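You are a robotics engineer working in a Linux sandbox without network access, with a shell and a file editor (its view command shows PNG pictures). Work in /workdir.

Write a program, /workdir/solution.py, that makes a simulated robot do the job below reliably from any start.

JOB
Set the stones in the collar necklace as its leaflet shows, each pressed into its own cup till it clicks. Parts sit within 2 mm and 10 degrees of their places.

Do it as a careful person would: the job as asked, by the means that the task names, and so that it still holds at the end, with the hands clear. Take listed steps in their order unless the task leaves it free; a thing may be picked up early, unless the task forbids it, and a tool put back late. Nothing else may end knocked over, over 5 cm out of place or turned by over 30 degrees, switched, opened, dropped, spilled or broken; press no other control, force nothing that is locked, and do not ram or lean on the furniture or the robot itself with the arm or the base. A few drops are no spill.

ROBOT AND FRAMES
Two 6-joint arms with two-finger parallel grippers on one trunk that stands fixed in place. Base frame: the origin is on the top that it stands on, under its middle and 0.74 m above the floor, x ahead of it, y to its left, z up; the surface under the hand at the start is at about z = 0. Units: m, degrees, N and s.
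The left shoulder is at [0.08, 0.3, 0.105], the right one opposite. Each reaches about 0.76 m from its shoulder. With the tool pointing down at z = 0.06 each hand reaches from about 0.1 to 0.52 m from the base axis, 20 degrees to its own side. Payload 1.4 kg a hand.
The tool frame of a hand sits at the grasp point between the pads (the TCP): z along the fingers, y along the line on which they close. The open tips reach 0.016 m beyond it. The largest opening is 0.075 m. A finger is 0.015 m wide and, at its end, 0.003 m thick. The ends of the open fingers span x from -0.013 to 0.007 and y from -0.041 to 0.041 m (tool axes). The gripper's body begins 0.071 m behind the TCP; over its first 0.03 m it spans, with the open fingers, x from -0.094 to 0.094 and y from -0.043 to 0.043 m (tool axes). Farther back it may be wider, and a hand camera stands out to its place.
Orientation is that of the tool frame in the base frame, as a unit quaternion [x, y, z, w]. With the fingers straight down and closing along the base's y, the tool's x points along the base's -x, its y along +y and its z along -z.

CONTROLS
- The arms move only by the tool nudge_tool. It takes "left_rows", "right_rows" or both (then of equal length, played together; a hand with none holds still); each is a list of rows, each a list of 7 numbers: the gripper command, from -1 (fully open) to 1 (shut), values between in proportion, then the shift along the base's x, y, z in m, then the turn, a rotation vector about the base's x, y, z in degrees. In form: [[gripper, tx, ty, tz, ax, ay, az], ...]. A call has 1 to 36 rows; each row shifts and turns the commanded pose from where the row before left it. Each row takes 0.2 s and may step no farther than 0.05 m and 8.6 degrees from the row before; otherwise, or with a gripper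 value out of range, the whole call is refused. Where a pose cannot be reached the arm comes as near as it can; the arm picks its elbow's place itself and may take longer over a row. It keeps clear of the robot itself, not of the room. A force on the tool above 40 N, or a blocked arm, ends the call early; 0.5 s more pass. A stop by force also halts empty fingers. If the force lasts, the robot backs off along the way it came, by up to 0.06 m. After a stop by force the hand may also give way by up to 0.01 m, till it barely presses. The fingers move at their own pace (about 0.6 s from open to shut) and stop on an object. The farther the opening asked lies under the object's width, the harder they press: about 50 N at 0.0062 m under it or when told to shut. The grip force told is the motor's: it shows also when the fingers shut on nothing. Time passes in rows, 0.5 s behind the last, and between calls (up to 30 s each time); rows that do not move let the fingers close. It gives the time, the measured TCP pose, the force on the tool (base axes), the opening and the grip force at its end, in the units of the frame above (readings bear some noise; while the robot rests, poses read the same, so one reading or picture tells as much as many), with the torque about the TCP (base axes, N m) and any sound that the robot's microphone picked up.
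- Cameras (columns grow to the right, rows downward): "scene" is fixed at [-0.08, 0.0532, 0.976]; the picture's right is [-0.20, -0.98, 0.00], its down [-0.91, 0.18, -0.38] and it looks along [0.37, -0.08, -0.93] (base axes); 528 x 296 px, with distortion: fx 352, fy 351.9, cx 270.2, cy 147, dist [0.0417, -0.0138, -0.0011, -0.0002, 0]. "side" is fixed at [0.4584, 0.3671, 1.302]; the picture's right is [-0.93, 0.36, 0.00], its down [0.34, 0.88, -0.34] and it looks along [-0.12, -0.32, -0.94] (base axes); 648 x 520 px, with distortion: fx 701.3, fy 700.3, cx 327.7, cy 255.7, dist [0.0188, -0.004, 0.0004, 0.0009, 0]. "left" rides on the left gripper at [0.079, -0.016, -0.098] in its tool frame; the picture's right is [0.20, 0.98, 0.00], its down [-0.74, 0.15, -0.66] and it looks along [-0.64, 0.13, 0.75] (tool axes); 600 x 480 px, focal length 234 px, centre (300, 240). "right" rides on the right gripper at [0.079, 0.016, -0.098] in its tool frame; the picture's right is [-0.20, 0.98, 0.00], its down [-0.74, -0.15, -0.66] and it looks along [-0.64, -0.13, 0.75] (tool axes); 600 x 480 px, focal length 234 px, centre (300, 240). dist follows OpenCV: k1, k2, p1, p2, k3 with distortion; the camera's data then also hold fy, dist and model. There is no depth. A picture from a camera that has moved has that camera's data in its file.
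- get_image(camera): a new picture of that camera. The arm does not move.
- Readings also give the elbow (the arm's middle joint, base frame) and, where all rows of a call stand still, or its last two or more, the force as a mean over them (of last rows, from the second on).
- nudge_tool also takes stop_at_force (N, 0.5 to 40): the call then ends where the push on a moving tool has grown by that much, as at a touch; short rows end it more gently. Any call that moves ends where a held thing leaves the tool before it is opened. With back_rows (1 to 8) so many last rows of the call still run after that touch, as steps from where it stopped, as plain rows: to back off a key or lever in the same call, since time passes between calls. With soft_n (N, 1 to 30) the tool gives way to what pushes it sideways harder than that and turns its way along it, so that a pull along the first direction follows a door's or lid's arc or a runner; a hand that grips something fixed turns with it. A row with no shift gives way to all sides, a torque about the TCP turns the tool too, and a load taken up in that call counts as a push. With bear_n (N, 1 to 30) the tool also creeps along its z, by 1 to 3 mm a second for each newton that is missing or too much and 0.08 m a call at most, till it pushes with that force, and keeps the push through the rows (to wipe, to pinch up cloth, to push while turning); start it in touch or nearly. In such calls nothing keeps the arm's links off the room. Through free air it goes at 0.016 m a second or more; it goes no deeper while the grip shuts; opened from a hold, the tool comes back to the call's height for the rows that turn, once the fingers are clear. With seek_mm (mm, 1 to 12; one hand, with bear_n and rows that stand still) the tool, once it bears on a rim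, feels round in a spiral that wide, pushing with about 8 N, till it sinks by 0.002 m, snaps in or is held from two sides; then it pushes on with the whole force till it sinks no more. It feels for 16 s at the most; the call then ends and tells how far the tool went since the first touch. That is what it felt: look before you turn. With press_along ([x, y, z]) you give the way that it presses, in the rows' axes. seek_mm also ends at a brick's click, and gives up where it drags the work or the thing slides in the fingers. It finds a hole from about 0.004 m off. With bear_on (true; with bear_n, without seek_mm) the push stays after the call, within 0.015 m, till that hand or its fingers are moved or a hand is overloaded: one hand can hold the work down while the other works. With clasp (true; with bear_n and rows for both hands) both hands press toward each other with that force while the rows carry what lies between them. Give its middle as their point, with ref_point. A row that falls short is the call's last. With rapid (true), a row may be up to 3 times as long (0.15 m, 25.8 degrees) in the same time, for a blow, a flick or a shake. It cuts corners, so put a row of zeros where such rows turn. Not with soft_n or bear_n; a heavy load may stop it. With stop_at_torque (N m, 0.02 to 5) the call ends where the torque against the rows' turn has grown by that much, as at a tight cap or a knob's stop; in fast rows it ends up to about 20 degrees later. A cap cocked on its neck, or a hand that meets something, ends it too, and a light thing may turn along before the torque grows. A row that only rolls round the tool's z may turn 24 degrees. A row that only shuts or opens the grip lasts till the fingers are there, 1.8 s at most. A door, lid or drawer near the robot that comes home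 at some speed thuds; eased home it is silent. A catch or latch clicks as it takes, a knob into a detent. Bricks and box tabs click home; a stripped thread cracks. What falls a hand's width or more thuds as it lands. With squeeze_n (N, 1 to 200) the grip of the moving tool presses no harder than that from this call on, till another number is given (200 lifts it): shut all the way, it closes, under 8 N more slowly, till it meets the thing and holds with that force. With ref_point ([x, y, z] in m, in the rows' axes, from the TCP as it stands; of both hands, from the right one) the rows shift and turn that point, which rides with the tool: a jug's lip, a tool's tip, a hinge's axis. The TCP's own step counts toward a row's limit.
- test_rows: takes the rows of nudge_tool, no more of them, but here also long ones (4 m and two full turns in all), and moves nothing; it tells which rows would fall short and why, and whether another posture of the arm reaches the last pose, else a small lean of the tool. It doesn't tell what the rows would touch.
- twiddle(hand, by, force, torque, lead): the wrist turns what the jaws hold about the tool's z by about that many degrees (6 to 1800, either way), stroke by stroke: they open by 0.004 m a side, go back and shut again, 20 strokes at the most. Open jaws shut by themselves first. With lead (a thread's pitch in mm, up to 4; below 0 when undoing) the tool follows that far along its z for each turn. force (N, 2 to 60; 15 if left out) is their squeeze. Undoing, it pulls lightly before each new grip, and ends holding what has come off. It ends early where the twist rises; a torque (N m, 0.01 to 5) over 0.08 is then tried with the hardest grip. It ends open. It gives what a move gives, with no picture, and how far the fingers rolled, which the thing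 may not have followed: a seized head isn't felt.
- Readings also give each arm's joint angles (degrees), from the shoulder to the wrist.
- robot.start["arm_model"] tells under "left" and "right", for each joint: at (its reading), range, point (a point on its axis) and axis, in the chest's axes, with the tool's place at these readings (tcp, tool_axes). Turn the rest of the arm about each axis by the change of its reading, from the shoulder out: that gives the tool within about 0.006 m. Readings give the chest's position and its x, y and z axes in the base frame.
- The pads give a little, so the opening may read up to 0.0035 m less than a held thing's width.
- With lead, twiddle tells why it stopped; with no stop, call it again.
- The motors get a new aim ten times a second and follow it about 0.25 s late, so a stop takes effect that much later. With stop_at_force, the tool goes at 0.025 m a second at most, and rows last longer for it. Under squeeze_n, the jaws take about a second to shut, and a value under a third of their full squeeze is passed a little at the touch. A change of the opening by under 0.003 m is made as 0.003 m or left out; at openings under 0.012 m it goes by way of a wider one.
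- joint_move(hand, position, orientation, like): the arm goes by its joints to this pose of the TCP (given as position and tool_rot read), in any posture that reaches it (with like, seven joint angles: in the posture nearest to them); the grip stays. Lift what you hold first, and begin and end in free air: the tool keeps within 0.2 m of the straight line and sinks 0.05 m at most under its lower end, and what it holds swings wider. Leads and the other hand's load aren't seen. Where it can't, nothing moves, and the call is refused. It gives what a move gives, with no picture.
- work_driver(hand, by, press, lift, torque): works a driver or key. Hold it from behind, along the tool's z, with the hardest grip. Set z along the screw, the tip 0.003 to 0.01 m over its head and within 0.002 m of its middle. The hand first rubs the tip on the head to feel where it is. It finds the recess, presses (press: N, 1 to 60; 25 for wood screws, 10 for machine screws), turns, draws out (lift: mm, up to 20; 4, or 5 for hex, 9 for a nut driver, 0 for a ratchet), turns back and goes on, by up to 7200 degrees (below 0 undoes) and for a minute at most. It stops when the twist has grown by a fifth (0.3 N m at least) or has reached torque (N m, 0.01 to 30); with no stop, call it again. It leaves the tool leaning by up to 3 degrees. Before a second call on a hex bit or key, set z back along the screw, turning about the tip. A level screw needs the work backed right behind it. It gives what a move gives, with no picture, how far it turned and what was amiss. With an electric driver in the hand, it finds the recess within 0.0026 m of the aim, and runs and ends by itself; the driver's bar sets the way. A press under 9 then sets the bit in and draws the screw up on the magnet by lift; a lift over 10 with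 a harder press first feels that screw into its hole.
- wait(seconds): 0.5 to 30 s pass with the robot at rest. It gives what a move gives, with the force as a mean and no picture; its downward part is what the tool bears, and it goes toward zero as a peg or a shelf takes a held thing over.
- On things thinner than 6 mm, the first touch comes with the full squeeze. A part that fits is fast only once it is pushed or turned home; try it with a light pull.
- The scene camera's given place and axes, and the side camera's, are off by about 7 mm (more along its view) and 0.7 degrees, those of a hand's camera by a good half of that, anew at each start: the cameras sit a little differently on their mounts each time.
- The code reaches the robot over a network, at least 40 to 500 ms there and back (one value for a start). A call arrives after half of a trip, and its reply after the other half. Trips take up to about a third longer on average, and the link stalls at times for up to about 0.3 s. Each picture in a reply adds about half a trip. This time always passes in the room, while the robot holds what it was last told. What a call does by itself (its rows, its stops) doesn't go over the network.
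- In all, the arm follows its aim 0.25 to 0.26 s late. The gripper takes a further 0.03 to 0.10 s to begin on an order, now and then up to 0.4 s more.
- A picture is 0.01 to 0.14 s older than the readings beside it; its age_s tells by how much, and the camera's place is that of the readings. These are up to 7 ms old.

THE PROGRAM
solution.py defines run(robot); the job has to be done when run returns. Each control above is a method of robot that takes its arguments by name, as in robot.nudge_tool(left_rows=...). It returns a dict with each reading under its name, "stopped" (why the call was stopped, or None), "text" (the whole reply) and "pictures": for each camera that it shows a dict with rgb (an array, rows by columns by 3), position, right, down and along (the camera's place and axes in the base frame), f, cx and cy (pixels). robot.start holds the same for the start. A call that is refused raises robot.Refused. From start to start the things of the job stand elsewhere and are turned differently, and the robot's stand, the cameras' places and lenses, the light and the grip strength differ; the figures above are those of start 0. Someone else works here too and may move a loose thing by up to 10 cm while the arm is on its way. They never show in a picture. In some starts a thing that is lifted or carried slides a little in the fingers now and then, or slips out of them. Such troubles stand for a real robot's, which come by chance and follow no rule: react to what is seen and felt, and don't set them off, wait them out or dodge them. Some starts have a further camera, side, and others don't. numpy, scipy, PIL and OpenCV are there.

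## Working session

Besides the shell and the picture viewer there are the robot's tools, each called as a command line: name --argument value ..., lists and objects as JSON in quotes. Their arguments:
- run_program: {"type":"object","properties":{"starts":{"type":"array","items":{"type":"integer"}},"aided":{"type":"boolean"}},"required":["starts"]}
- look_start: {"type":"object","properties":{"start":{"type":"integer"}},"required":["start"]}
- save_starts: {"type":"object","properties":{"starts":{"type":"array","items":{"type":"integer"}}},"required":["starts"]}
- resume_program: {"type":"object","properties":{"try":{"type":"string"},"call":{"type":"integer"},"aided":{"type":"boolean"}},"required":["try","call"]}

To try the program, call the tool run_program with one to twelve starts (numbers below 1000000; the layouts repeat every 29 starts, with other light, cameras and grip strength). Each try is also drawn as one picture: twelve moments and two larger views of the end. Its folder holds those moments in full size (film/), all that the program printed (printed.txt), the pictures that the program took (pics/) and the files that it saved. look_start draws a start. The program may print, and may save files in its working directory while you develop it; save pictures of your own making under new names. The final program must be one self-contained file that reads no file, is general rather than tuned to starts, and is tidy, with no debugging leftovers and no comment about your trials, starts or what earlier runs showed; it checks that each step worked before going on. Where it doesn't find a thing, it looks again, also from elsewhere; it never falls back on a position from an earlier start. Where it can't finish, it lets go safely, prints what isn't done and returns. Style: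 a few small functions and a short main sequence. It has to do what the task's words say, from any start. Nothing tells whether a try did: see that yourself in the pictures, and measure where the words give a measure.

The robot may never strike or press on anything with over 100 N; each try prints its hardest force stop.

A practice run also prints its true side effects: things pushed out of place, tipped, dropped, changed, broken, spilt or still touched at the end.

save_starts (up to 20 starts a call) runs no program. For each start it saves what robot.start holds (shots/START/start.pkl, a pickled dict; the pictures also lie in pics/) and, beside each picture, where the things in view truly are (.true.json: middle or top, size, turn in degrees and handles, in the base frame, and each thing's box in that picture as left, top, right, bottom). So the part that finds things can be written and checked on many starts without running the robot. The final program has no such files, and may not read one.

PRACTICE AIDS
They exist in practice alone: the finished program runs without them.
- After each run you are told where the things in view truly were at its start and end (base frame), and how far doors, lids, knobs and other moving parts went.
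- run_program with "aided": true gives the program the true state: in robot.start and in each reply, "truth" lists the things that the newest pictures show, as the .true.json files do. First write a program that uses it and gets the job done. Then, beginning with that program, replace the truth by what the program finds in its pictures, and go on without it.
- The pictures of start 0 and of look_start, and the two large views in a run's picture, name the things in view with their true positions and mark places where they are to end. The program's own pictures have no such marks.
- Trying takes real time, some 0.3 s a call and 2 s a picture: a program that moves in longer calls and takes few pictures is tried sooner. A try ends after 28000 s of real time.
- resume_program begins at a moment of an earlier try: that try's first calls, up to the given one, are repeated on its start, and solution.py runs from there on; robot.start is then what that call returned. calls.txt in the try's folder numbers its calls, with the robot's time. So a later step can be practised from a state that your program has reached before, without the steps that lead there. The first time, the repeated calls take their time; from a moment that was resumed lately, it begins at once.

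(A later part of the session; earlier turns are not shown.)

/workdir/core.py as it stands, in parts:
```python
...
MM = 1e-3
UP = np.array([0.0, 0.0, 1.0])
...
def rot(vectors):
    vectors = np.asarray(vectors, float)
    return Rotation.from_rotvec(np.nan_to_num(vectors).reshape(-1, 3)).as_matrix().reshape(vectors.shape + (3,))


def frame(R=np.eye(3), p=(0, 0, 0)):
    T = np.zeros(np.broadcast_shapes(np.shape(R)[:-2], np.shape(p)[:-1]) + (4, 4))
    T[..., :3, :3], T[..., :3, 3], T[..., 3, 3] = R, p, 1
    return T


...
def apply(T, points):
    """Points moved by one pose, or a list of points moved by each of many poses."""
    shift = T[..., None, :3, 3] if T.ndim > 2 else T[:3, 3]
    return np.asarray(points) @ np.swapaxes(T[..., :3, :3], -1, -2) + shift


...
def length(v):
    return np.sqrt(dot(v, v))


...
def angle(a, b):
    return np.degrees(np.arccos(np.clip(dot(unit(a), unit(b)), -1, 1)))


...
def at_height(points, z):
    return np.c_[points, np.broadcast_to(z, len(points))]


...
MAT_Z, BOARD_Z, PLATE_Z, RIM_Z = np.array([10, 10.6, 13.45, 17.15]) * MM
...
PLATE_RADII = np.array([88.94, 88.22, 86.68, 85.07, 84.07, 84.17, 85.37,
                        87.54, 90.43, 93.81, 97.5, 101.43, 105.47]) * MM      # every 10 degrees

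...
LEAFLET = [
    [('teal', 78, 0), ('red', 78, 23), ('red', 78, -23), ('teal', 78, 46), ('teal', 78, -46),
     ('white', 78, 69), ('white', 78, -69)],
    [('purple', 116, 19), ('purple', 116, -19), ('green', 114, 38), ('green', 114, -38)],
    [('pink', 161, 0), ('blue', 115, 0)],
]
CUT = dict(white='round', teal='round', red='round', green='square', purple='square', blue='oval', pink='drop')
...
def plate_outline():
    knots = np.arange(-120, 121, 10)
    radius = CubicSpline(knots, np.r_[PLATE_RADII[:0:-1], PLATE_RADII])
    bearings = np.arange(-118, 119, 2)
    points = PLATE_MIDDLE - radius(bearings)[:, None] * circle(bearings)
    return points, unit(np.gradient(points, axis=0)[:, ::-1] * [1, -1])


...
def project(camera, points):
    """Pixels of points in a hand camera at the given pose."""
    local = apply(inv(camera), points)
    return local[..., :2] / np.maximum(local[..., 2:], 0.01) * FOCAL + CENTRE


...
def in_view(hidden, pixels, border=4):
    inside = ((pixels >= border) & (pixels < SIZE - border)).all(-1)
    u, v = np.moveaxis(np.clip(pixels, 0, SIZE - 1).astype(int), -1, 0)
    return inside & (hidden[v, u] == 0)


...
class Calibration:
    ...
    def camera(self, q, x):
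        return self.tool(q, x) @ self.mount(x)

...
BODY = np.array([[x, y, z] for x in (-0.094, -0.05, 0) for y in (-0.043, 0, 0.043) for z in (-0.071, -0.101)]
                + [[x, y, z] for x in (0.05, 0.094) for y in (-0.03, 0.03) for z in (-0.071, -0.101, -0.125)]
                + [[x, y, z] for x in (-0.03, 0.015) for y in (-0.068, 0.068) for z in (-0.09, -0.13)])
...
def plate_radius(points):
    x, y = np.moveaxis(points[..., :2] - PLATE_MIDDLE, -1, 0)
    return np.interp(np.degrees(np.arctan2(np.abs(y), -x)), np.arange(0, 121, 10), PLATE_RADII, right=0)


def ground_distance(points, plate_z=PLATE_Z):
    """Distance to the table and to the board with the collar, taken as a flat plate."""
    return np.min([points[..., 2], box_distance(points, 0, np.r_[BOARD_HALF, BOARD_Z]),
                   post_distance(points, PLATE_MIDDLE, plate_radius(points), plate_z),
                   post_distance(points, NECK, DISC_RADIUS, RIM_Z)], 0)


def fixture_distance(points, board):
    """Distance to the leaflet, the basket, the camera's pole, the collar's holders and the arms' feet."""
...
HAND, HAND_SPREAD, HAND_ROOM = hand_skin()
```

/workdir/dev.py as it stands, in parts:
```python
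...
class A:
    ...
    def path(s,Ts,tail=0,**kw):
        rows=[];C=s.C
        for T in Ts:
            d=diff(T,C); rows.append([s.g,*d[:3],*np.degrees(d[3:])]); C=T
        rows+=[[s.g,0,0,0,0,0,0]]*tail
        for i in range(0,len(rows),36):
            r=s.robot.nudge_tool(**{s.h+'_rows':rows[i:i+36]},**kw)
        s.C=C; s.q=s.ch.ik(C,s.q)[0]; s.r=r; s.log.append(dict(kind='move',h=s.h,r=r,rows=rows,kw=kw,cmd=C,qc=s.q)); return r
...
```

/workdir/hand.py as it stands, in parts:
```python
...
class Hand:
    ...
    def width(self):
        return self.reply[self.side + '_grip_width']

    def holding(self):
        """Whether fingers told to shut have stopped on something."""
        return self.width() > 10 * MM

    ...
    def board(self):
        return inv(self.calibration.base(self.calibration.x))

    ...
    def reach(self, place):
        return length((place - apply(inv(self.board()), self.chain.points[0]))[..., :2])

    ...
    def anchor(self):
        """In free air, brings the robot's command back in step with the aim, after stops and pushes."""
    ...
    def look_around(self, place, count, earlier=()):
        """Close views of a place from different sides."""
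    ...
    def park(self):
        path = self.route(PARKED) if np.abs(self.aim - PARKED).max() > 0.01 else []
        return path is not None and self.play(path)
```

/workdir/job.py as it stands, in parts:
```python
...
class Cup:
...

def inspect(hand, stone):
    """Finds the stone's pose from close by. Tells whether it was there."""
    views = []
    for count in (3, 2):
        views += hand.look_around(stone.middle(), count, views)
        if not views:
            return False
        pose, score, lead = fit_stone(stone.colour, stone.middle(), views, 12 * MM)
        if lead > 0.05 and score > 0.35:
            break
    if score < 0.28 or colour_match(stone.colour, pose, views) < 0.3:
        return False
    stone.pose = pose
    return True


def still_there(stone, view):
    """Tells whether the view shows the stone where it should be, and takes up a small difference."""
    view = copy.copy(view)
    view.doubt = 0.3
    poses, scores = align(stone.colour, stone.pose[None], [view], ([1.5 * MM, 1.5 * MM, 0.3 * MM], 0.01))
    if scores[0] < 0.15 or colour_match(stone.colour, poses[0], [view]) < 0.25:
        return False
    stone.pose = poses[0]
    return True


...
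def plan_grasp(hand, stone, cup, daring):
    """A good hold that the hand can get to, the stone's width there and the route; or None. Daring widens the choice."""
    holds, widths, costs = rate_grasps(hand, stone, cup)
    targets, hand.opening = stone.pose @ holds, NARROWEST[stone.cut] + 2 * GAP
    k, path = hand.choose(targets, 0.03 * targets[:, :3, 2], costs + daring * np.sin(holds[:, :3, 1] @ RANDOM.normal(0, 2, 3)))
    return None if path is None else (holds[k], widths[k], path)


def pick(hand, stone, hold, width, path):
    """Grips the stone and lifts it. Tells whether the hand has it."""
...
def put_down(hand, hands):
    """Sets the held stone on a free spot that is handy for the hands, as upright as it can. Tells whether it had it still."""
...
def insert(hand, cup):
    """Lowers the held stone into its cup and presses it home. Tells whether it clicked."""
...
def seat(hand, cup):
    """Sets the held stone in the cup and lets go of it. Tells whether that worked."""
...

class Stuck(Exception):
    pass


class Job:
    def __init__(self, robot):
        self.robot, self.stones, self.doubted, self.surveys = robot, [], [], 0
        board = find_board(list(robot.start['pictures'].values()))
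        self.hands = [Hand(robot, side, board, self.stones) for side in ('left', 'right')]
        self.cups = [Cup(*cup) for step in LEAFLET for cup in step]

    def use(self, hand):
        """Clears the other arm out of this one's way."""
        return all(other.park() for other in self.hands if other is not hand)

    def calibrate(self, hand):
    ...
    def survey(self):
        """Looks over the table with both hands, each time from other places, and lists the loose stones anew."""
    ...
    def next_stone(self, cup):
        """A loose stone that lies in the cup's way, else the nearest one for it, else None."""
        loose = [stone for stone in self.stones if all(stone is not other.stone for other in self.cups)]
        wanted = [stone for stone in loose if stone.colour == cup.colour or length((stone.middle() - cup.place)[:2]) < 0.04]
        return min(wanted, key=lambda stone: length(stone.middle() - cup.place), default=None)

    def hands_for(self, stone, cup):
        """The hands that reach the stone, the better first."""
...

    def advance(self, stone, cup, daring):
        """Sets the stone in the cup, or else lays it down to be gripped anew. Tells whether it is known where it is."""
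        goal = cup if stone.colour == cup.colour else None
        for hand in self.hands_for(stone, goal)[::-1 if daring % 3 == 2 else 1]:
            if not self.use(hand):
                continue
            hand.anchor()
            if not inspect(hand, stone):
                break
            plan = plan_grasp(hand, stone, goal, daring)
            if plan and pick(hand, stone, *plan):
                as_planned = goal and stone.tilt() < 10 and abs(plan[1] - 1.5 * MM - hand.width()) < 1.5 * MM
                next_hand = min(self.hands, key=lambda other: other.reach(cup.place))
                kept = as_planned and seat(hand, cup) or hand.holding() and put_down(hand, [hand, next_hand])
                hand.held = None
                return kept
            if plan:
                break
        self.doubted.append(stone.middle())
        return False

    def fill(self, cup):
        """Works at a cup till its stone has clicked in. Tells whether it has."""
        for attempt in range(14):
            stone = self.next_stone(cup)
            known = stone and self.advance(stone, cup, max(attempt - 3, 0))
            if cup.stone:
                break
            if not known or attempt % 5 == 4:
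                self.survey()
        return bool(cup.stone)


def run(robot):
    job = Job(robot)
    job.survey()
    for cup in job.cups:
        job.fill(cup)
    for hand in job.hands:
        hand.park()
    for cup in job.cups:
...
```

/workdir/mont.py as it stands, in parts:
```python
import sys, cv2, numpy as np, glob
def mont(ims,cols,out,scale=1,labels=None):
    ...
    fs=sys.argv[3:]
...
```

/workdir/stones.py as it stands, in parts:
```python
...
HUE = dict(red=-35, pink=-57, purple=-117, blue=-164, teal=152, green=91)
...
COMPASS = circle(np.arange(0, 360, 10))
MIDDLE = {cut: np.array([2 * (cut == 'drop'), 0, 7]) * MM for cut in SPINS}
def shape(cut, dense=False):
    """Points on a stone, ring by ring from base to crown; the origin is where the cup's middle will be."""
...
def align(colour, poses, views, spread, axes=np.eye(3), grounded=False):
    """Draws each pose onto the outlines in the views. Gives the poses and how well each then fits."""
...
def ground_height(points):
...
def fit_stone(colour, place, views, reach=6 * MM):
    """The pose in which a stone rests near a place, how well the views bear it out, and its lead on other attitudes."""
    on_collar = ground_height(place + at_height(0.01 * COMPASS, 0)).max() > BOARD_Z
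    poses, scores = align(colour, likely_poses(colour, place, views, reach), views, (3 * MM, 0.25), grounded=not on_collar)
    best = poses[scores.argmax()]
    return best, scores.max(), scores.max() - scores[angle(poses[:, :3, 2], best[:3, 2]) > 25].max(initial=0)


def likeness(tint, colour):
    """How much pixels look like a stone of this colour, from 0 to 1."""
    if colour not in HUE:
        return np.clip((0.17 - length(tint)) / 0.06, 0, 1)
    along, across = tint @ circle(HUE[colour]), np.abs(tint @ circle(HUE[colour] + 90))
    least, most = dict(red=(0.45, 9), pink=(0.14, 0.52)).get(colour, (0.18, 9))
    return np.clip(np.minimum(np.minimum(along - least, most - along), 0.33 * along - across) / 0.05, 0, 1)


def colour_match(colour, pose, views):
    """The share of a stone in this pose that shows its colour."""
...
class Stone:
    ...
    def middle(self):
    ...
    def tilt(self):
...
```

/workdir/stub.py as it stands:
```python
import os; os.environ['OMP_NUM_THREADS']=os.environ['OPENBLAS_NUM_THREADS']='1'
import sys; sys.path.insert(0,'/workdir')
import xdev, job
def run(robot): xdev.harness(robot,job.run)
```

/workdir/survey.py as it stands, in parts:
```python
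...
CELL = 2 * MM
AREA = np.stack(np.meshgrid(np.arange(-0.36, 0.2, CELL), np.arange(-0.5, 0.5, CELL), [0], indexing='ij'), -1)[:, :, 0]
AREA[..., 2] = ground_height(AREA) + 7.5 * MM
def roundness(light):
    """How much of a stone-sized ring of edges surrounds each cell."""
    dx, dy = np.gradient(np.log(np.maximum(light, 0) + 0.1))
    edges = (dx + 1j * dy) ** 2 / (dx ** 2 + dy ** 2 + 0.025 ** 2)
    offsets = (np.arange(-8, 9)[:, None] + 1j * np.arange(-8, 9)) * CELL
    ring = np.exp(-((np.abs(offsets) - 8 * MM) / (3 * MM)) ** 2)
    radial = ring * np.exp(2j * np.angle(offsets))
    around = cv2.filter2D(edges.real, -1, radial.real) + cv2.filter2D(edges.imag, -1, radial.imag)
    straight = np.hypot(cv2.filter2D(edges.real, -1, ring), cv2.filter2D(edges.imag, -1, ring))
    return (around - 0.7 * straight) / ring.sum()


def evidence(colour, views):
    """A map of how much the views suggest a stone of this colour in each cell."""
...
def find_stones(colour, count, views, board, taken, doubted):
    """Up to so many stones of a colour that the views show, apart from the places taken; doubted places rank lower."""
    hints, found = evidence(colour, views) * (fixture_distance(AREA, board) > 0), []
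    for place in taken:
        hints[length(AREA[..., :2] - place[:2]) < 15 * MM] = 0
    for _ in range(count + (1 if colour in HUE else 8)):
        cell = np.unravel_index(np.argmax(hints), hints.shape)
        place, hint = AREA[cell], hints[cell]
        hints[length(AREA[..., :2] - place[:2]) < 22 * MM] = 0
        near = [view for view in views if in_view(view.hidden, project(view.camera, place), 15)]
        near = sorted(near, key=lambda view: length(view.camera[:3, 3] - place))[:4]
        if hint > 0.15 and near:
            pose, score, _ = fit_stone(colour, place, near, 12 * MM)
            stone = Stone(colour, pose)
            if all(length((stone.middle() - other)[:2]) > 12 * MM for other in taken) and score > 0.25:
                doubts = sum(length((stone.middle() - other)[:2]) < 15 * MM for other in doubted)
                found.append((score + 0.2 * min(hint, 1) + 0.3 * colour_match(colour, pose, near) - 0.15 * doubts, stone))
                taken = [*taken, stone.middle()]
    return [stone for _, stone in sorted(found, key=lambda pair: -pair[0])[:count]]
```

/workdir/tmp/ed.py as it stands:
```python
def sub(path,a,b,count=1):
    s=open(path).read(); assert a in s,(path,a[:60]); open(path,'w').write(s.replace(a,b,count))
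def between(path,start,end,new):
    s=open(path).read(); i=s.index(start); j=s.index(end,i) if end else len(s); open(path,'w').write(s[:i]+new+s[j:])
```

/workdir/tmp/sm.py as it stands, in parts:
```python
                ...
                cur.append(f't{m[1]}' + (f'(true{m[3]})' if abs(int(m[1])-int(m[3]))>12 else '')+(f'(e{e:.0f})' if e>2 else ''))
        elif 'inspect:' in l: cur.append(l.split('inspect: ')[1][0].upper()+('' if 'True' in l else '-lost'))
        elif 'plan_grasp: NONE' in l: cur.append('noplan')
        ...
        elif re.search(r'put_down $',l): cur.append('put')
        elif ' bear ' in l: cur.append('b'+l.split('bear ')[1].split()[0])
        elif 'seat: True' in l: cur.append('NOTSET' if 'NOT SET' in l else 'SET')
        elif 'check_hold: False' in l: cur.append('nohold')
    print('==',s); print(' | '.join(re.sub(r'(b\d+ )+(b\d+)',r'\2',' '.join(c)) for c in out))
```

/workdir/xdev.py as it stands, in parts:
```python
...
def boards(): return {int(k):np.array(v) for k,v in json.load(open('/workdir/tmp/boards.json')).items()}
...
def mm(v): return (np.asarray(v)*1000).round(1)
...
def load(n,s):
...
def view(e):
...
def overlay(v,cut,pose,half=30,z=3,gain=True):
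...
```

```bash
cd /workdir && cat > tmp/sv3.py <<'E'
import sys; sys.path.insert(0,'/workdir')
from xdev import *
from mont import mont
run,s,first=map(int,sys.argv[1:4])
V,E=load(run,s); g=[V[i] for i in range(first,first+27) if i in V and 'survey' in V[i]['stack']]
views=[view(e) for e in g]; b=boards()[s%29]
W={tuple(t['centre']) for e in g for t in e['truth'] if t['name'].startswith('white round')}
H=evidence('white',views); ims=[]
for w in W:
    p=np.array(w)-b; print(mm(p),H[length(AREA[...,:2]-p[:2])<0.006].max())
    if p[2]<0.012:
        near=sorted([v for v in views if in_view(v.hidden,project(v.camera,p),15)],key=lambda v:length(v.camera[:3,3]-p))
        pose,sc,_=fit_stone('white',p,near[:4],12*MM); print(sc,[round(length(v.camera[:3,3]-p),2) for v in near])
        ims+=[overlay(v,'round',pose,30,4) for v in near[:8]]
mont(ims,4,'tmp/a.png',1)
A=cv2.imread('tmp/a.png'); M=cv2.resize(cv2.cvtColor(np.clip(H*255,0,255).astype(np.uint8)[::-1,::-1],cv2.COLOR_GRAY2BGR),(A.shape[1],int(A.shape[1]*H.shape[0]/H.shape[1])))
cv2.imwrite('tmp/a.png',np.vstack([A,M]))
E
python tmp/sv3.py 17 36 3
```

```text
[-138. -151.   18.] -0.08175441315393775
[ 111. -152.   18.] 1.7538525354296266Traceback (most recent call last):
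  File "/workdir/tmp/sv3.py", line 15, in <module>
    mont(ims,4,'tmp/a.png',1)
    ~~~~^^^^^^^^^^^^^^^^^^^^^
  File "/workdir/mont.py", line 4, in mont
    h=max(i.shape[0] for i in ims); w=max(i.shape[1] for i in ims)
ValueError: max() iterable argument is empty
```

View /workdir/tmp/a.png

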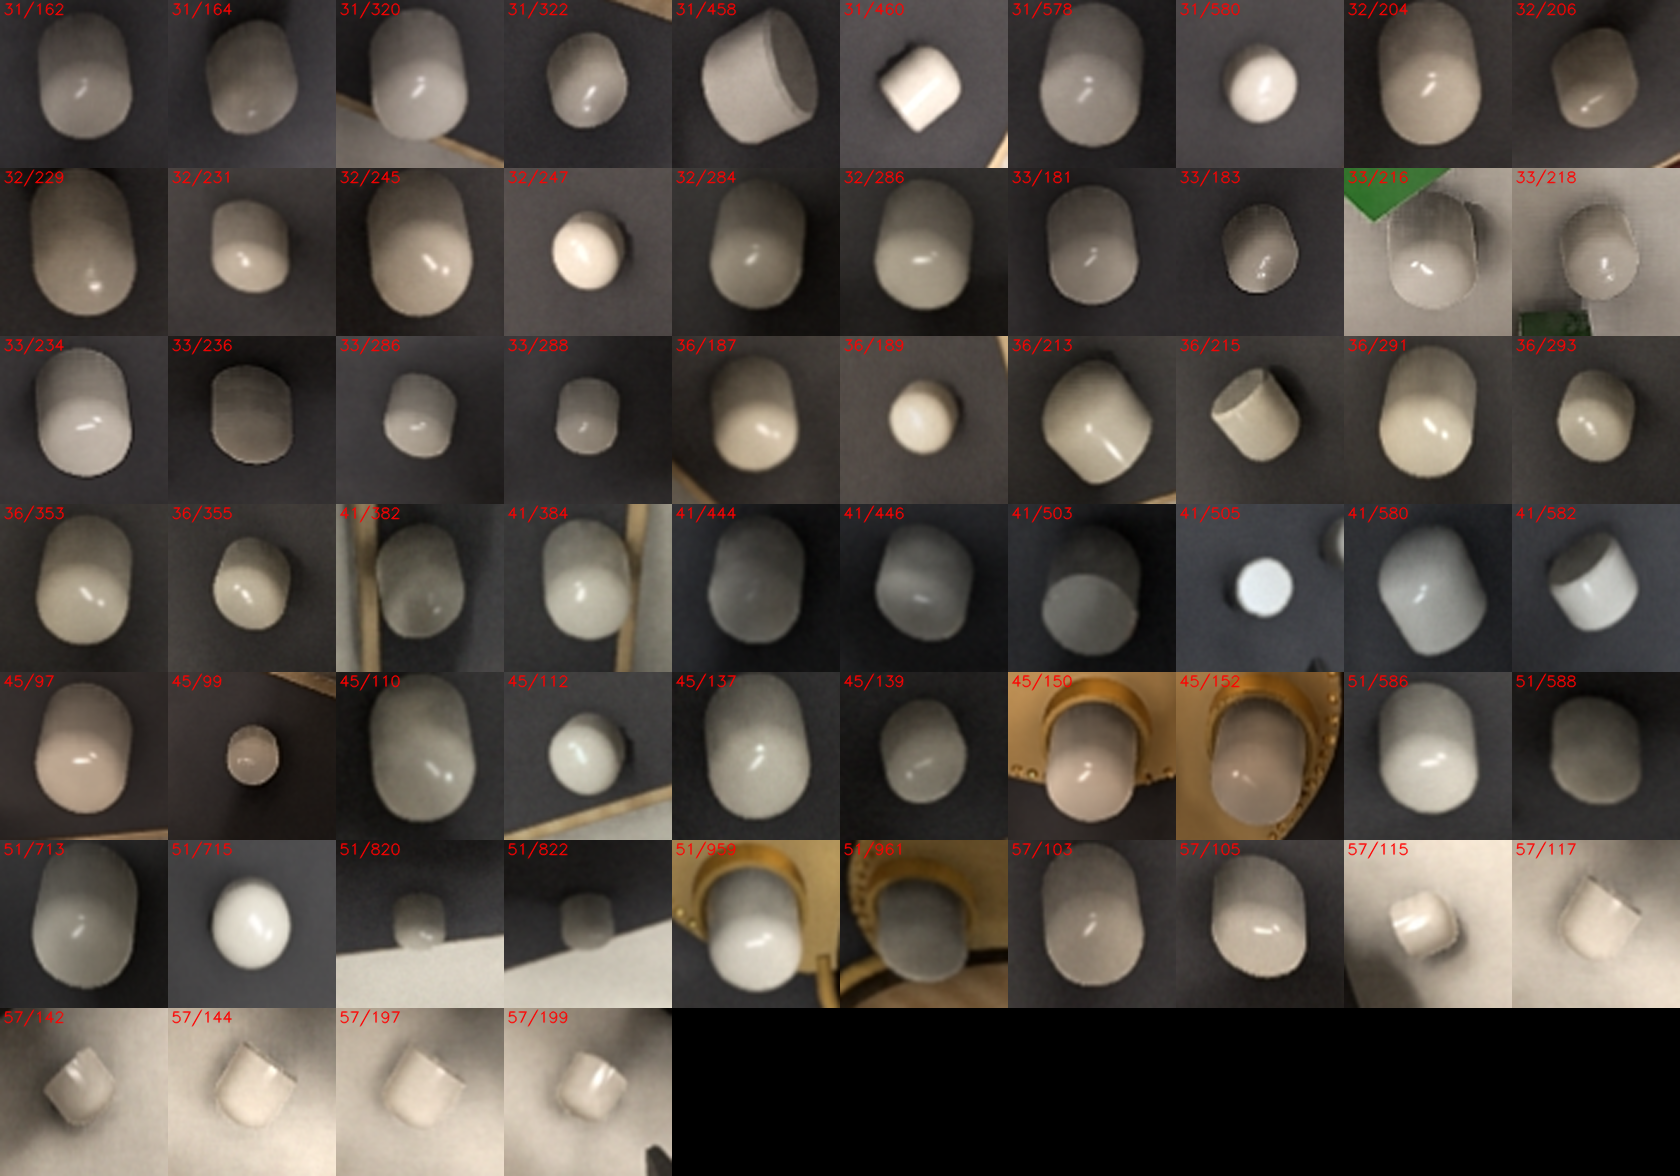

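```bash
cd /workdir && python - <<'E'
import sys; sys.path.insert(0,'tmp')
from ed import *
sub('survey.py','''    """How much of a stone-sized ring of edges surrounds each cell."""
    dx, dy = np.gradient(np.log(np.maximum(light, 0) + 0.1))
''','''    """How much of a stone-sized ring of edges surrounds each cell. Long edges, as the board's, don't count."""
    dx, dy = np.gradient(np.log(np.maximum(light, 0) + 0.1))
    dx, dy = (slope / (1 + (cv2.blur(slope, line) / 0.03) ** 4) for slope, line in ((dx, (45, 1)), (dy, (1, 45))))
''')
sub('survey.py',"AREA = np.stack(np.meshgrid(np.arange(-0.36, 0.2, CELL)","AREA = np.stack(np.meshgrid(np.arange(-0.32, 0.2, CELL)")
sub('survey.py',"    hints, found = evidence(colour, views) * (fixture_distance(AREA, board) > 0), []\n",
"    free = (fixture_distance(AREA, board) > 5 * MM) & (apply(board, AREA)[..., 0] > ARM_FEET[0, 0])\n    hints, found = evidence(colour, views) * free, []\n")
sub('tmp/sv3.py',"if p[2]<0.012:","if p[2]<0.012 or abs(p[0])>0.13:")
E
python tmp/sv3.py 17 36 3; (python tmp/sv.py 17 33,36,57 1 > tmp/sv1.txt 2>&1 & python tmp/sv.py 17 41,45,31 1 > tmp/sv2.txt 2>&1; wait); cat tmp/sv1.txt tmp/sv2.txt | cut -c1-200
```

```text
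[-138. -151.   18.] 0.3484686277450486
0.511424220144348 [np.float64(0.23), np.float64(0.23), np.float64(0.25), np.float64(0.26), np.float64(0.29), np.float64(0.3), np.float64(0.31), np.float64(0.31)]
[ 111. -152.   18.] 0.40331881457176383
33 3 2/2 *T(0.26,-0.38) h1.11 s0.41 | T(0.28,-0.47) h0.32 s0.27 | *M(0.35,-0.28) h0.26 s0.82 | T(0.29,-0.46) h0.22 s0.32
33 262 1/1 *M(0.35,-0.21) h0.28 s0.79 | T(0.29,-0.33) h0.21 s0.27 | T(0.26,-0.34) h0.17 s0.25 | T(0.28,-0.46) h0.17 s0.28 | T(0.09,-0.20) h0.16 s0.35
36 3 2/2 *M(0.42,-0.12) h0.40 s0.72 | *M(0.17,-0.12) h0.35 s0.50 | T(0.40,0.30) h0.24 s0.32 m0.7 | T(0.47,0.02) h0.20 s0.30
36 239 1/2 *M(0.37,0.25) h0.45 s0.77 | M(0.37,-0.22) h0.25 s0.31 | T(0.48,0.17) h0.20 s0.35 | M(0.44,-0.22) h0.19 s0.30 m0.9 | M(0.41,0.28) h0.18 s0.29 | T(0.48,0.03) h0.18 s0.31 m0.8
36 370 1/1 *M(0.17,-0.12) h0.51 s0.44 | T(0.14,0.29) h0.25 s0.44 m0.0 | T(0.48,0.03) h0.15 s0.28 m0.8 | M(0.19,-0.21) h0.15 s0.29 m0.9
36 615 1/1 *M(0.33,-0.13) h0.38 s0.72 | M(0.44,-0.22) h0.19 s0.24 m0.9 | T(0.46,0.07) h0.18 s0.30
57 3 1/2 *T(0.12,-0.32) h0.76 s0.54 | T(0.04,-0.01) h0.55 s0.25 | T(0.49,-0.39) h0.41 s0.29 | T(0.33,-0.54) h0.38 s0.26 | T(0.49,-0.32) h0.37 s0.34 | T(0.49,-0.35) h0.33 s0.37 | T(0.49,-0.33) h0.28 s0
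57 118 1/1 *T(0.13,-0.32) h0.76 s0.50 | T(0.04,0.01) h0.65 s0.26 | T(0.49,-0.39) h0.47 s0.30 | T(0.48,-0.30) h0.27 s0.28 | T(0.41,-0.53) h0.27 s0.25 | T(0.49,-0.04) h0.26 s0.30
41 3 2/2 *T(0.36,-0.28) h1.19 s0.35 | *M(0.49,-0.16) h0.68 s0.56 | T(0.34,-0.39) h0.34 s0.25 | T(0.16,0.24) h0.31 s0.31 m0.0 | T(0.54,-0.12) h0.26 s0.27 | T(0.54,-0.17) h0.22 s0.39 | T(0.54,0.04) h0.2
41 393 2/2 *T(0.35,-0.28) h1.33 s0.33 | T(0.54,-0.07) h0.33 s0.25 | T(0.17,0.23) h0.32 s0.38 m0.1 | T(0.17,0.24) h0.26 s0.33 m0.0 | T(0.54,-0.18) h0.23 s0.41 | T(0.54,0.18) h0.23 s0.31 | T(0.54,0.03) 
41 479 1/2 T(0.54,-0.17) h0.33 s0.30 | *M(0.29,-0.11) h0.32 s0.71 | T(0.17,0.24) h0.27 s0.44 m0.1 | T(0.54,0.03) h0.27 s0.38 | M(0.48,-0.22) h0.24 s0.31 m0.9 | T(0.53,0.07) h0.24 s0.26 | M(0.48,0.28) 
41 530 2/2 *M(0.32,0.20) h0.54 s0.64 | T(0.17,0.24) h0.29 s0.32 m0.0 | T(0.54,-0.18) h0.26 s0.32 | *M(0.25,-0.11) h0.22 s0.74 | T(0.54,0.04) h0.21 s0.33
41 588 1/2 *M(0.32,0.21) h0.47 s0.69 | T(0.16,0.24) h0.33 s0.34 m0.0 | T(0.17,0.24) h0.26 s0.42 m0.1 | T(0.28,-0.24) h0.25 s0.33 m0.7 | T(0.54,0.01) h0.25 s0.28
41 629 0/1 T(0.17,0.24) h0.34 s0.42 m0.1 | T(0.16,0.24) h0.31 s0.33 m0.0 | T(0.54,0.03) h0.27 s0.35 m0.9 | T(0.54,-0.18) h0.26 s0.35 | T(0.53,0.07) h0.25 s0.25 | T(0.54,-0.12) h0.22 s0.33 | T(0.48,-0.
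45 3 2/2 T(0.43,-0.19) h0.37 s0.25 | T(0.13,0.23) h0.28 s0.45 m0.1 | *M(0.31,-0.16) h0.26 s0.75 | T(0.48,0.03) h0.19 s0.35 m0.9 | T(0.46,-0.05) h0.19 s0.24 | T(0.48,0.02) h0.19 s0.32 | *M(0.42,-0.11) 
45 197 1/1 *M(0.37,0.30) h0.35 s0.74 | T(0.25,-0.24) h0.33 s0.44 m0.1 | T(0.13,0.23) h0.27 s0.46 m0.1 | T(0.21,0.34) h0.24 s0.27 | T(0.49,0.09) h0.22 s0.28
31 3 2/2 *M(0.39,-0.15) h0.49 s0.74 | *M(0.30,-0.26) h0.46 s0.73 | T(0.54,-0.02) h0.34 s0.37 m0.9 | T(0.54,-0.08) h0.28 s0.27 | T(0.54,0.00) h0.27 s0.25 | T(0.54,-0.14) h0.26 s0.32 | T(0.54,-0.10) h0.
31 184 1/1 *M(0.30,-0.26) h0.29 s0.74 | M(0.48,-0.27) h0.25 s0.27 | T(0.09,-0.21) h0.15 s0.33
31 351 1/1 *M(0.30,0.13) h0.30 s0.73 | M(0.40,0.23) h0.22 s0.29 | T(0.28,-0.28) h0.18 s0.27 m0.8 | M(0.48,0.23) h0.17 s0.31 | M(0.28,0.23) h0.17 s0.26
31 397 1/1 *M(0.31,0.13) h0.38 s0.71 | M(0.47,0.23) h0.19 s0.31 | M(0.34,0.23) h0.18 s0.25
31 486 1/1 *M(0.42,0.12) h0.31 s0.63 | M(0.47,-0.27) h0.22 s0.25 | T(0.09,-0.21) h0.19 s0.34 | T(0.54,0.13) h0.16 s0.25
31 527 1/1 *M(0.26,0.12) h0.36 s0.69 | M(0.48,-0.27) h0.29 s0.36 | M(0.48,0.23) h0.18 s0.32
```

View /workdir/tmp/a.png

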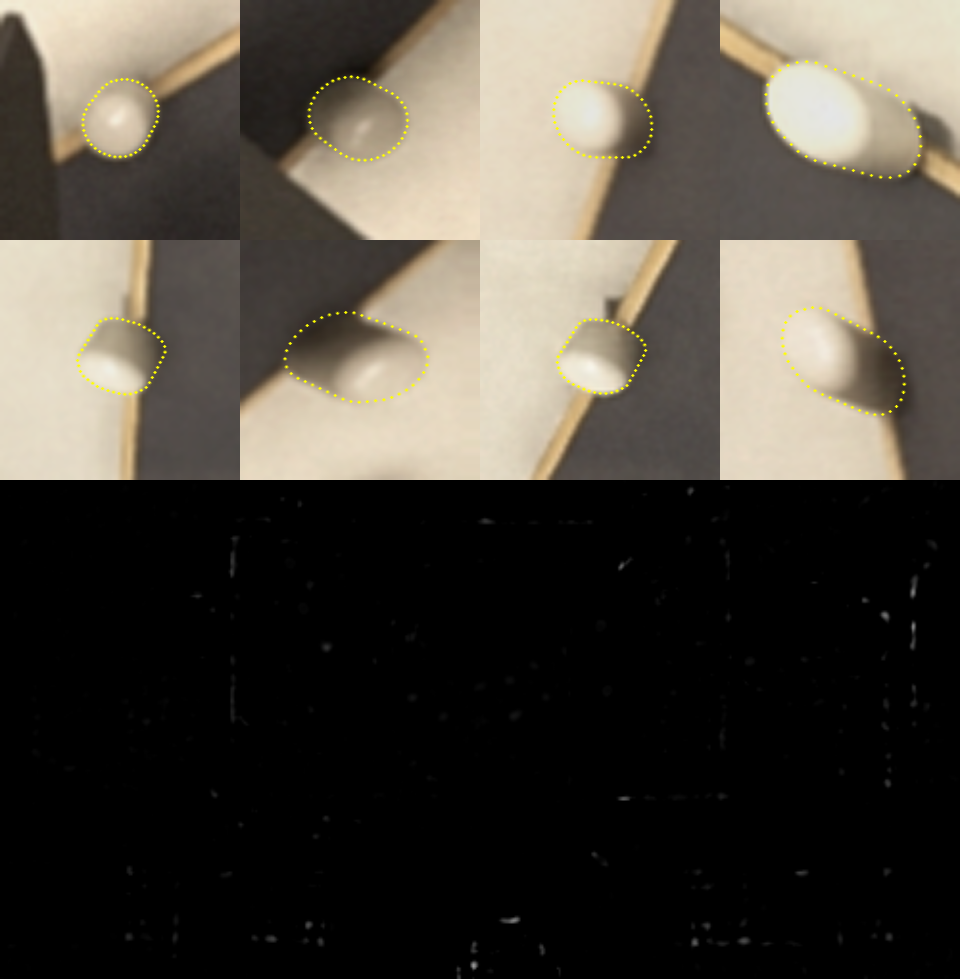

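```bash
cd /workdir && python - <<'E'
import sys; sys.path.insert(0,'tmp')
from ed import *
between('survey.py','def roundness','    edges = (dx','''def short_edges(slope):
    """The slope across rows, but for long edges that go on to both sides, as the board's."""
    mean = np.abs(cv2.blur(slope, (13, 1)))
    return slope / (1 + (np.minimum(np.roll(mean, 14, 1), np.roll(mean, -14, 1)) / 0.03) ** 4)


def roundness(light):
    """How much of a stone-sized ring of edges surrounds each cell."""
    dx, dy = np.gradient(np.log(np.maximum(light, 0) + 0.1))
    dx, dy = short_edges(dx), short_edges(dy.T).T
''')
E
python tmp/sv3.py 17 36 3; (python tmp/sv.py 17 33,36,57 1 > tmp/sv1.txt 2>&1 & python tmp/sv.py 17 41,45,31 1 > tmp/sv2.txt 2>&1; wait); cat tmp/sv1.txt tmp/sv2.txt | cut -c1-170
```

```text
[-138. -151.   18.] 0.333005495046003
0.511424220144348 [np.float64(0.23), np.float64(0.23), np.float64(0.25), np.float64(0.26), np.float64(0.29), np.float64(0.3), np.float64(0.31), np.float64(0.31)]
[ 111. -152.   18.] 1.7228121877010099
33 3 2/2 *M(0.35,-0.28) h1.74 s0.82 | *T(0.26,-0.38) h0.81 s0.41 | T(0.29,-0.46) h0.19 s0.32
33 262 1/1 *M(0.35,-0.21) h1.42 s0.79 | T(0.29,-0.33) h0.26 s0.27 | T(0.26,-0.34) h0.21 s0.25
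36 3 2/2 *M(0.42,-0.12) h1.72 s0.72 | *M(0.17,-0.12) h0.33 s0.50 | T(0.40,0.30) h0.25 s0.34 m0.6 | M(0.37,0.28) h0.18 s0.32 m0.9
36 239 2/2 *M(0.37,0.25) h2.46 s0.77 | M(0.43,0.28) h0.33 s0.28 | *M(0.17,-0.12) h0.32 s0.42 | T(0.48,0.23) h0.20 s0.34 | M(0.41,0.28) h0.18 s0.31 | M(0.37,-0.22) h0.15 s
36 370 1/1 *M(0.17,-0.12) h0.72 s0.44
36 615 1/1 *M(0.33,-0.13) h1.90 s0.72
57 3 2/2 *M(0.35,-0.33) h1.65 s0.75 | *T(0.12,-0.32) h0.99 s0.54 | T(0.49,-0.33) h0.45 s0.42 | T(0.29,-0.38) h0.28 s0.30 | T(0.25,-0.41) h0.27 s0.30 m0.3 | T(0.49,-0.05) 
57 118 1/1 *T(0.13,-0.32) h1.18 s0.50 | T(0.49,-0.32) h0.35 s0.40 | T(0.41,-0.53) h0.35 s0.25 | T(0.29,-0.38) h0.28 s0.26 m0.9 | T(0.19,0.18) h0.27 s0.36 m0.1 | T(0.49,-0
41 3 2/2 *T(0.36,-0.28) h1.19 s0.35 | *M(0.49,-0.16) h0.62 s0.56 | T(0.34,-0.39) h0.30 s0.25 | M(0.24,0.28) h0.22 s0.30 | T(0.54,0.15) h0.22 s0.33 | T(0.54,0.05) h0.21 s0
41 393 2/2 *M(0.26,-0.11) h1.56 s0.70 | *T(0.35,-0.28) h1.36 s0.33 | M(0.23,0.27) h0.30 s0.29 | T(0.54,-0.10) h0.28 s0.29 m0.9 | M(0.24,-0.22) h0.28 s0.27 | T(0.54,-0.03)
41 479 2/2 *M(0.25,-0.11) h1.73 s0.67 | *M(0.29,-0.11) h1.39 s0.71 | T(0.54,0.01) h0.35 s0.29 | T(0.54,0.15) h0.26 s0.34 | T(0.54,0.15) h0.22 s0.32 | T(0.54,-0.12) h0.21 
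41 530 2/2 *M(0.25,-0.11) h1.73 s0.74 | *M(0.32,0.20) h1.70 s0.64 | M(0.24,-0.22) h0.33 s0.33 | T(0.54,0.09) h0.20 s0.28 | M(0.23,0.28) h0.20 s0.25 | M(0.27,0.28) h0.19 s
41 588 2/2 *M(0.32,0.21) h2.12 s0.70 | *M(0.25,-0.11) h1.78 s0.70 | T(0.54,0.09) h0.24 s0.27 | T(0.54,-0.12) h0.21 s0.30
41 629 1/1 *M(0.25,-0.11) h1.75 s0.76 | T(0.54,-0.12) h0.25 s0.33 | T(0.54,0.01) h0.22 s0.27 | M(0.24,0.27) h0.22 s0.28 | T(0.54,0.14) h0.20 s0.31 | T(0.48,-0.24) h0.20 s
45 3 2/2 *M(0.42,-0.11) h1.88 s0.75 | *M(0.31,-0.16) h1.85 s0.75 | M(0.43,0.31) h0.16 s0.37 m0.3
45 197 1/1 *M(0.37,0.30) h1.77 s0.74 | T(0.21,0.34) h0.21 s0.24 m0.9 | T(0.49,0.10) h0.19 s0.31 | M(0.42,0.30) h0.18 s0.29 | T(0.24,0.34) h0.17 s0.25 m0.8
31 3 2/2 *M(0.30,-0.26) h2.06 s0.73 | *M(0.39,-0.15) h1.50 s0.74 | T(0.54,-0.15) h0.32 s0.32 | T(0.54,0.12) h0.29 s0.31 | M(0.24,-0.27) h0.27 s0.35 | T(0.54,-0.02) h0.25 
31 184 1/1 *M(0.30,-0.26) h1.92 s0.74 | M(0.48,0.23) h0.17 s0.24
31 351 1/1 *M(0.30,0.13) h1.94 s0.73 | T(0.50,-0.16) h0.28 s0.27 | M(0.48,0.23) h0.25 s0.31 | M(0.24,-0.26) h0.24 s0.25 | M(0.28,0.23) h0.17 s0.26 | M(0.41,-0.27) h0.16 s
31 397 1/1 *M(0.31,0.13) h2.03 s0.71 | M(0.24,-0.26) h0.21 s0.26 | M(0.40,-0.27) h0.19 s0.26 | M(0.35,0.23) h0.19 s0.28 | M(0.39,0.23) h0.18 s0.28
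31 486 1/1 *M(0.42,0.12) h1.77 s0.63 | M(0.29,-0.27) h0.26 s0.24 | M(0.23,0.23) h0.18 s0.26
31 527 1/1 *M(0.26,0.12) h2.05 s0.69 | M(0.48,0.23) h0.17 s0.30
```

```bash
cd /workdir && python - <<'E'
import sys; sys.path.insert(0,'tmp')
from ed import *
between('stones.py',"    best = poses[scores.argmax()]\n","def likeness",'''    best = poses[scores.argmax()]
    lead = scores.max() - scores[angle(poses[:, :3, 2], best[:3, 2]) > 25].max(initial=0)
    if not on_collar and angle(best[:3, 2], UP) < 12:      # it can only stand flat
        best = frame(rot(np.cross(best[:3, 2], UP)) @ best[:3, :3], np.r_[best[:2, 3], ground_height(apply(best, MIDDLE[cut]))])
        best = align(colour, best[None], views, ([3 * MM, 3 * MM, 0.2 * MM], [0.001, 0.001, 0.25]))[0][0]
    return best, scores.max(), lead


''')
sub('stones.py',"""    on_collar = ground_height(place + at_height(0.01 * COMPASS, 0)).max() > BOARD_Z
""","""    cut, on_collar = CUT[colour], ground_height(place + at_height(0.01 * COMPASS, 0)).max() > BOARD_Z
""")
between('job.py',"def inspect(","def still_there",'''def inspect(hand, stone):
    """Finds the stone's pose from close by. Tells whether it is there; None where the hand gets no view of it."""
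    views = []
    for count in (3, 2):
        views += hand.look_around(stone.middle(), count, views)
        if not views:
            return None
        pose, score, lead = fit_stone(stone.colour, stone.middle(), views, 12 * MM)
        if lead > 0.05 and score > 0.35:
            break
    if score < (0.28 if stone.colour in HUE else 0.32) or colour_match(stone.colour, pose, views) < 0.3:
        return False
    stone.pose = pose
    return True


''')
between('job.py',"    def advance(",None,'''    def advance(self, stone, cup, daring):
        """Sets the stone in the cup, or else lays it down to be gripped anew. Tells whether it is known where it is."""
        goal = cup if stone.colour == cup.colour else None
        for hand in self.hands_for(stone, goal)[::-1 if daring % 3 == 2 else 1]:
            there = inspect(hand, stone) if self.use(hand) else None
            if there is False:
                self.doubted.append(stone.middle())
                return False
            plan = there and plan_grasp(hand, stone, goal, daring)
            if plan and not pick(hand, stone, *plan):
                self.doubted.append(stone.middle())
                return True
            if plan:
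                as_planned = goal and stone.tilt() < 10 and abs(plan[1] - 1.5 * MM - hand.width()) < 1.5 * MM
                next_hand = min(self.hands, key=lambda other: other.reach(cup.place))
                kept = as_planned and seat(hand, cup) or hand.holding() and put_down(hand, [hand, next_hand])
                hand.held = None
                return kept
        return True

    def fill(self, cup, attempts):
        """Works at a cup till its stone has clicked in."""
        for attempt in attempts:
            if cup.stone:
                break
            if max(hand.reply['time_s'] for hand in self.hands) > TIME_LIMIT:
                raise Stuck('it is taking too long')
            stone = self.next_stone(cup)
            known = stone and self.advance(stone, cup, max(attempt - 3, 0))
            if not cup.stone and (not known or attempt % 6 == 5):
                self.survey()

    def do_step(self, cups):
        """Fills the cups of one of the leaflet's steps, coming back to those that gave trouble."""
        for attempts in (range(7), range(7, 14), range(14, 21)):
            for cup in cups:
                self.fill(cup, attempts)
        if not all(cup.stone for cup in cups):
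            raise Stuck('a stone of this step could not be set')

    def finish(self):
        """Takes the hands clear and reports what is left undone."""
        for hand in self.hands:
            if hand.held:
                put_down(hand, [hand])
            hand.park()
        for cup in self.cups:
            if not cup.stone:
                print(f'Not done: the {cup.colour} stone for the cup at {(cup.place[:2] / MM).round()} mm on the board.')


def run(robot):
    job = Job(robot)
    try:
        job.survey()
        for cups in job.steps:
            job.do_step(cups)
    except (Stuck, robot.Refused) as trouble:
        print('Stopped:', trouble)
    job.finish()
''')
sub('job.py',"""        self.cups = [Cup(*cup) for step in LEAFLET for cup in step]
""","""        self.steps = [[Cup(*cup) for cup in step] for step in LEAFLET]
        self.cups = sum(self.steps, [])
""")
sub('job.py','''        """Clears the other arm out of this one's way."""
        return all(other.park() for other in self.hands if other is not hand)
''','''        """Readies an arm for work and clears the other out of its way. Tells whether that worked."""
        hand.anchor()
        return all(other.park() for other in self.hands if other is not hand)
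''')
sub('job.py',"\n\n\nclass Stuck(","\nTIME_LIMIT = 3600      # s\n\n\nclass Stuck(")
sub('tmp/sm.py',"        elif 'seat: True' in l: cur.append('NOTSET' if 'NOT SET' in l else 'SET')\n","        elif 'seat: True' in l: cur.append('SET')\n")
sub('tmp/sm.py',"elif ' bear ' in l:","elif ' bear ' in l and ' bear 1 ' not in l:")
sub('tmp/sm.py',"('' if 'True' in l else '-lost')","('' if 'True' in l else '-noview' if 'None' in l else '-lost')")
E
cp stub.py solution.py; python tmp/pl.py 0,4,18,16,28,7 all | cut -c1-900
```

```text
0 te0 r r0.38 sl5 ln0 w16 tip5.2 e1 cup5 1.9s | re0 r r0.47 sl10 ln0 w16 tip6.7 e2 cup4 1.1s | re0 l r0.44 sl0 ln0 w16 tip6.2 e1 cup4 1.2s | te0 l r0.30 sl5 ln0 w16 tip5.2 e1 cup7 2.1s | te90 l r0.49 sl20 ln0 w15 tip7.5 e2 ->32 0.4s | wh0 l r0.40 sl5 ln0 w16 tip4.9 e1 cup1 2.0s | wh0 r r0.23 sl0 ln0 w16 tip4.9 e1 cup1 2.6s | pu0 l r0.20 sl0 ln0 w17 tip6.2 e1 cup3 2.1s | pu0 l r0.42 sl0 ln0 w17 tip6.2 e2 cup4 1.3s | gr0 l r0.45 sl0 ln0 w17 tip6.2 e2 cup3 1.3s | gr0 r r0.14 sl0 ln0 w17 tip6.2 e5 cup3 2.0s | pi0 r r0.32 sl0 ln0 w19 tip6.2 e1 cup3 1.6s | bl0 l r0.19 sl0 ln0 w22 tip6.2 e1 cup4 1.8s
4 te0 r r0.33 sl5 ln0 w16 tip5.2 e1 cup4 1.8s | re0 r r0.51 sl10 ln0 w16 tip5.4 e3 cup5 1.9s | re135 r r0.41 sl20 ln0 w16 tip6.2 e1 ->90 0.4s | te0 l r0.42 sl5 ln0 w16 tip5.2 e1 cup6 1.7s | te0 l r0.40 sl10 ln0 w16 tip5.4 e1 cup7 1.6s | wh0 r r0.29 sl0 ln0 w16 tip4.9 e1 cup1 1.8s | wh0 r r0.22 sl5 ln0 w16 tip4.9 e1 cup1 1.7s | pu0 r r0.38 sl0 ln0 w17 tip6.2 e1 cup3 1.6s | pu0 l r0.13 sl10 ln0 w17 tip6.7 e3 cup5 1.9s | gr0 l r0.32 sl0 ln0 w17 tip6.2 e1 cup3 1.8s | gr180 r r0.22 sl35 ln0 w17 tip4.1 e1 ->105 1.6s | pi90 r r0.19 sl10 ln-0 w15 tip7.5 e1 ->32 0.5s | bl0 l r0.19 sl0 ln0 w22 tip6.2 e2 cup4 2.1s
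18 te0 l r0.33 sl5 ln0 w16 tip4.9 e1 cup4 2.0s | re0 r r0.40 sl5 ln0 w16 tip5.2 e1 cup5 1.9s | re90 l r0.25 sl30 ln0 w16 tip5.2 e1 ->20 0.5s | te0 l r0.25 sl5 ln0 w16 tip4.9 e1 cup4 1.9s | te90 r r0.44 sl25 ln0 w16 tip1.0 e4 ->25 0.5s | wh0 r r0.34 sl5 ln0 w16 tip4.9 e1 cup2 1.9s | wh0 r r0.24 sl0 ln0 w16 tip4.9 e1 cup1 2.3s | pu0 l r0.39 sl0 ln0 w17 tip6.2 e1 cup3 1.4s | pu0 NONE 1.5s | gr0 l r0.27 sl0 ln0 w17 tip6.2 e1 cup3 1.7s | gr0 r r0.15 sl0 ln0 w17 tip6.2 e2 cup3 2.0s | pi0 r r0.27 sl0 ln0 w19 tip6.2 e1 cup3 1.6s | bl0 l r0.17 sl0 ln0 w22 tip6.2 e2 cup3 1.7s
16 te0 r r0.35 sl5 ln0 w16 tip5.2 e1 cup4 2.2s | re0 l r0.22 sl5 ln0 w16 tip5.2 e1 cup4 1.9s | re0 l r0.52 sl15 ln0 w16 tip5.7 e3 cup5 1.5s | te0 l r0.33 sl5 ln0 w16 tip4.9 e1 cup4 1.8s | te0 l r0.37 sl5 ln0 w16 tip4.9 e1 cup4 1.6s | wh0 l r0.54 sl25 ln0 w16 tip6.2 e2 cup6 1.3s | wh0 r r0.29 sl0 ln0 w16 tip4.9 e1 cup1 2.4s | pu0 l r0.09 sl20 ln0 w17 tip8.0 e18 cup6 1.5s | pu0 l r0.38 sl0 ln0 w17 tip6.2 e1 cup3 1.6s | gr0 l r0.27 sl0 ln0 w17 tip6.2 e1 cup3 1.8s | gr0 r r0.19 sl0 ln0 w17 tip6.2 e1 cup3 1.7s | pi0 r r0.20 sl0 ln0 w19 tip6.2 e1 cup4 1.7s | bl33 l r0.10 sl27 ln0 w29 tip7.7 e25 ->20 1.0s
28 te0 l r0.38 sl5 ln0 w16 tip5.2 e1 cup3 2.0s | re0 r r0.31 sl5 ln0 w16 tip5.2 e1 cup4 1.7s | re0 l r0.28 sl5 ln0 w16 tip5.9 e1 cup7 1.7s | te0 r r0.54 sl15 ln0 w16 tip4.9 e4 cup5 1.5s | te0 r r0.26 sl5 ln0 w16 tip4.9 e1 cup4 2.0s | wh0 r r0.29 sl0 ln0 w16 tip4.9 e1 cup1 1.7s | wh90 r r0.07 sl38 ln-15 w16 tip2.7 e30 ->15 0.6s | pu0 l r0.29 sl0 ln0 w17 tip6.2 e1 cup3 2.2s | pu0 r r0.46 sl0 ln0 w17 tip6.2 e2 cup3 1.8s | gr0 l r0.37 sl0 ln0 w17 tip6.2 e1 cup3 1.8s | gr0 r r0.26 sl0 ln0 w17 tip6.2 e1 cup3 1.6s | pi0 r r0.22 sl0 ln0 w19 tip6.2 e1 cup3 1.1s | bl145 l r0.18 sl15 ln-0 w29 tip8.0 e1 ->90 1.6s
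7 te0 r r0.36 sl5 ln0 w16 tip5.2 e1 cup5 2.1s | re0 r r0.30 sl5 ln0 w16 tip5.2 e1 cup5 2.3s | re0 l r0.33 sl5 ln0 w16 tip5.2 e1 cup4 1.6s | te0 l r0.33 sl5 ln0 w16 tip4.9 e1 cup4 1.8s | te0 l r0.37 sl5 ln0 w16 tip5.2 e1 cup4 1.6s | wh0 r r0.40 sl5 ln0 w16 tip4.9 e1 cup2 1.6s | wh0 r r0.21 sl5 ln0 w16 tip4.9 e1 cup1 2.5s | pu0 l r0.30 sl0 ln0 w17 tip6.2 e1 cup3 1.8s | pu0 l r0.13 sl10 ln0 w17 tip6.7 e3 cup5 1.8s | gr0 l r0.37 sl0 ln0 w17 tip6.2 e1 cup3 1.6s | gr0 r r0.21 sl0 ln0 w17 tip6.2 e1 cup3 2.0s | pi0 r r0.27 sl0 ln0 w19 tip6.2 e1 cup3 1.2s | bl0 l r0.09 sl30 ln0 w26 tip4.6 e15 cupinf 1.4s
maxrss MB 312
```

```bash
cd /workdir && python - <<'E'
import sys; sys.path.insert(0,'tmp')
from ed import *
sub('core.py',"    return np.interp(np.degrees(np.arctan2(np.abs(y), -x)), np.arange(0, 121, 10), PLATE_RADII, right=0)",
"    return np.interp(np.degrees(np.arctan2(np.abs(y), -x)), np.arange(0, 141, 10), PLATE_RADII, right=0)")
sub('core.py',"101.43, 105.47]) * MM ","101.43, 105.47, 109, 109]) * MM ")
sub('core.py',"    knots = np.arange(-120, 121, 10)\n    radius = CubicSpline(knots, np.r_[PLATE_RADII[:0:-1], PLATE_RADII])","    knots = np.arange(-120, 121, 10)\n    radius = CubicSpline(knots, PLATE_RADII[np.abs(knots) // 10])")
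E
python - <<'E'
from job import *
np.set_printoptions(linewidth=200,suppress=True,precision=2)
print(HAND[len(BODY):len(BODY)+6]*1e3,HAND_ROOM[len(BODY):len(BODY)+6]*1e3)
c=Cup('teal',78,0); p=c.place+np.array([[0,12,4.9],[12,0,4.9],[6,12,5.2]])*MM
print(ground_distance(p,RIM_Z)*1e3, c.place)
E
sed -n '/^def rate_grasps/,/^def plan_grasp/p' job.py
```

```text
[[ 6.2  -0.2  15.38]
 [ 0.42 -0.23 15.38]
 [-5.37 -0.26 15.38]
 [ 6.2   2.68 15.38]
 [ 0.42  2.71 15.38]
 [-5.37  2.74 15.38]] [1.47 1.33 1.74 1.47 1.33 1.74]
[1.2  7.69 8.05] [-0.02  0.    0.01]
def rate_grasps(hand, stone, cup):
    """The holds open to this hand, the stone's width in each, and their costs with what has to follow."""
    holds, widths, flaws = grasps(stone)
    targets, openings = stone.pose @ holds, widths + 2 * GAP
    costs = flaws + hand.effort(targets, openings, stone) + 0.3 * slant_cost(targets) + 8 * np.abs(targets[:, 2, 1])
    best = np.argsort(costs)[:min(np.isfinite(costs).sum(), 3000)]
    onward = 20 + np.minimum(rightings(stone.cut, holds[best], openings[best])[1].min(1), 200)
    if cup and stone.tilt() < 10:
        some = np.flatnonzero(flaws[best] < 8)[:2400 // len(cup.seats)]
        hand.stones.remove(stone)
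        onward[some] = np.minimum(onward[some], cup.effort(hand, holds[best[some]], openings[best[some]]).min(1))
        hand.stones.append(stone)
    return holds[best], widths[best], costs[best] + onward


def plan_grasp(hand, stone, cup, daring):
```

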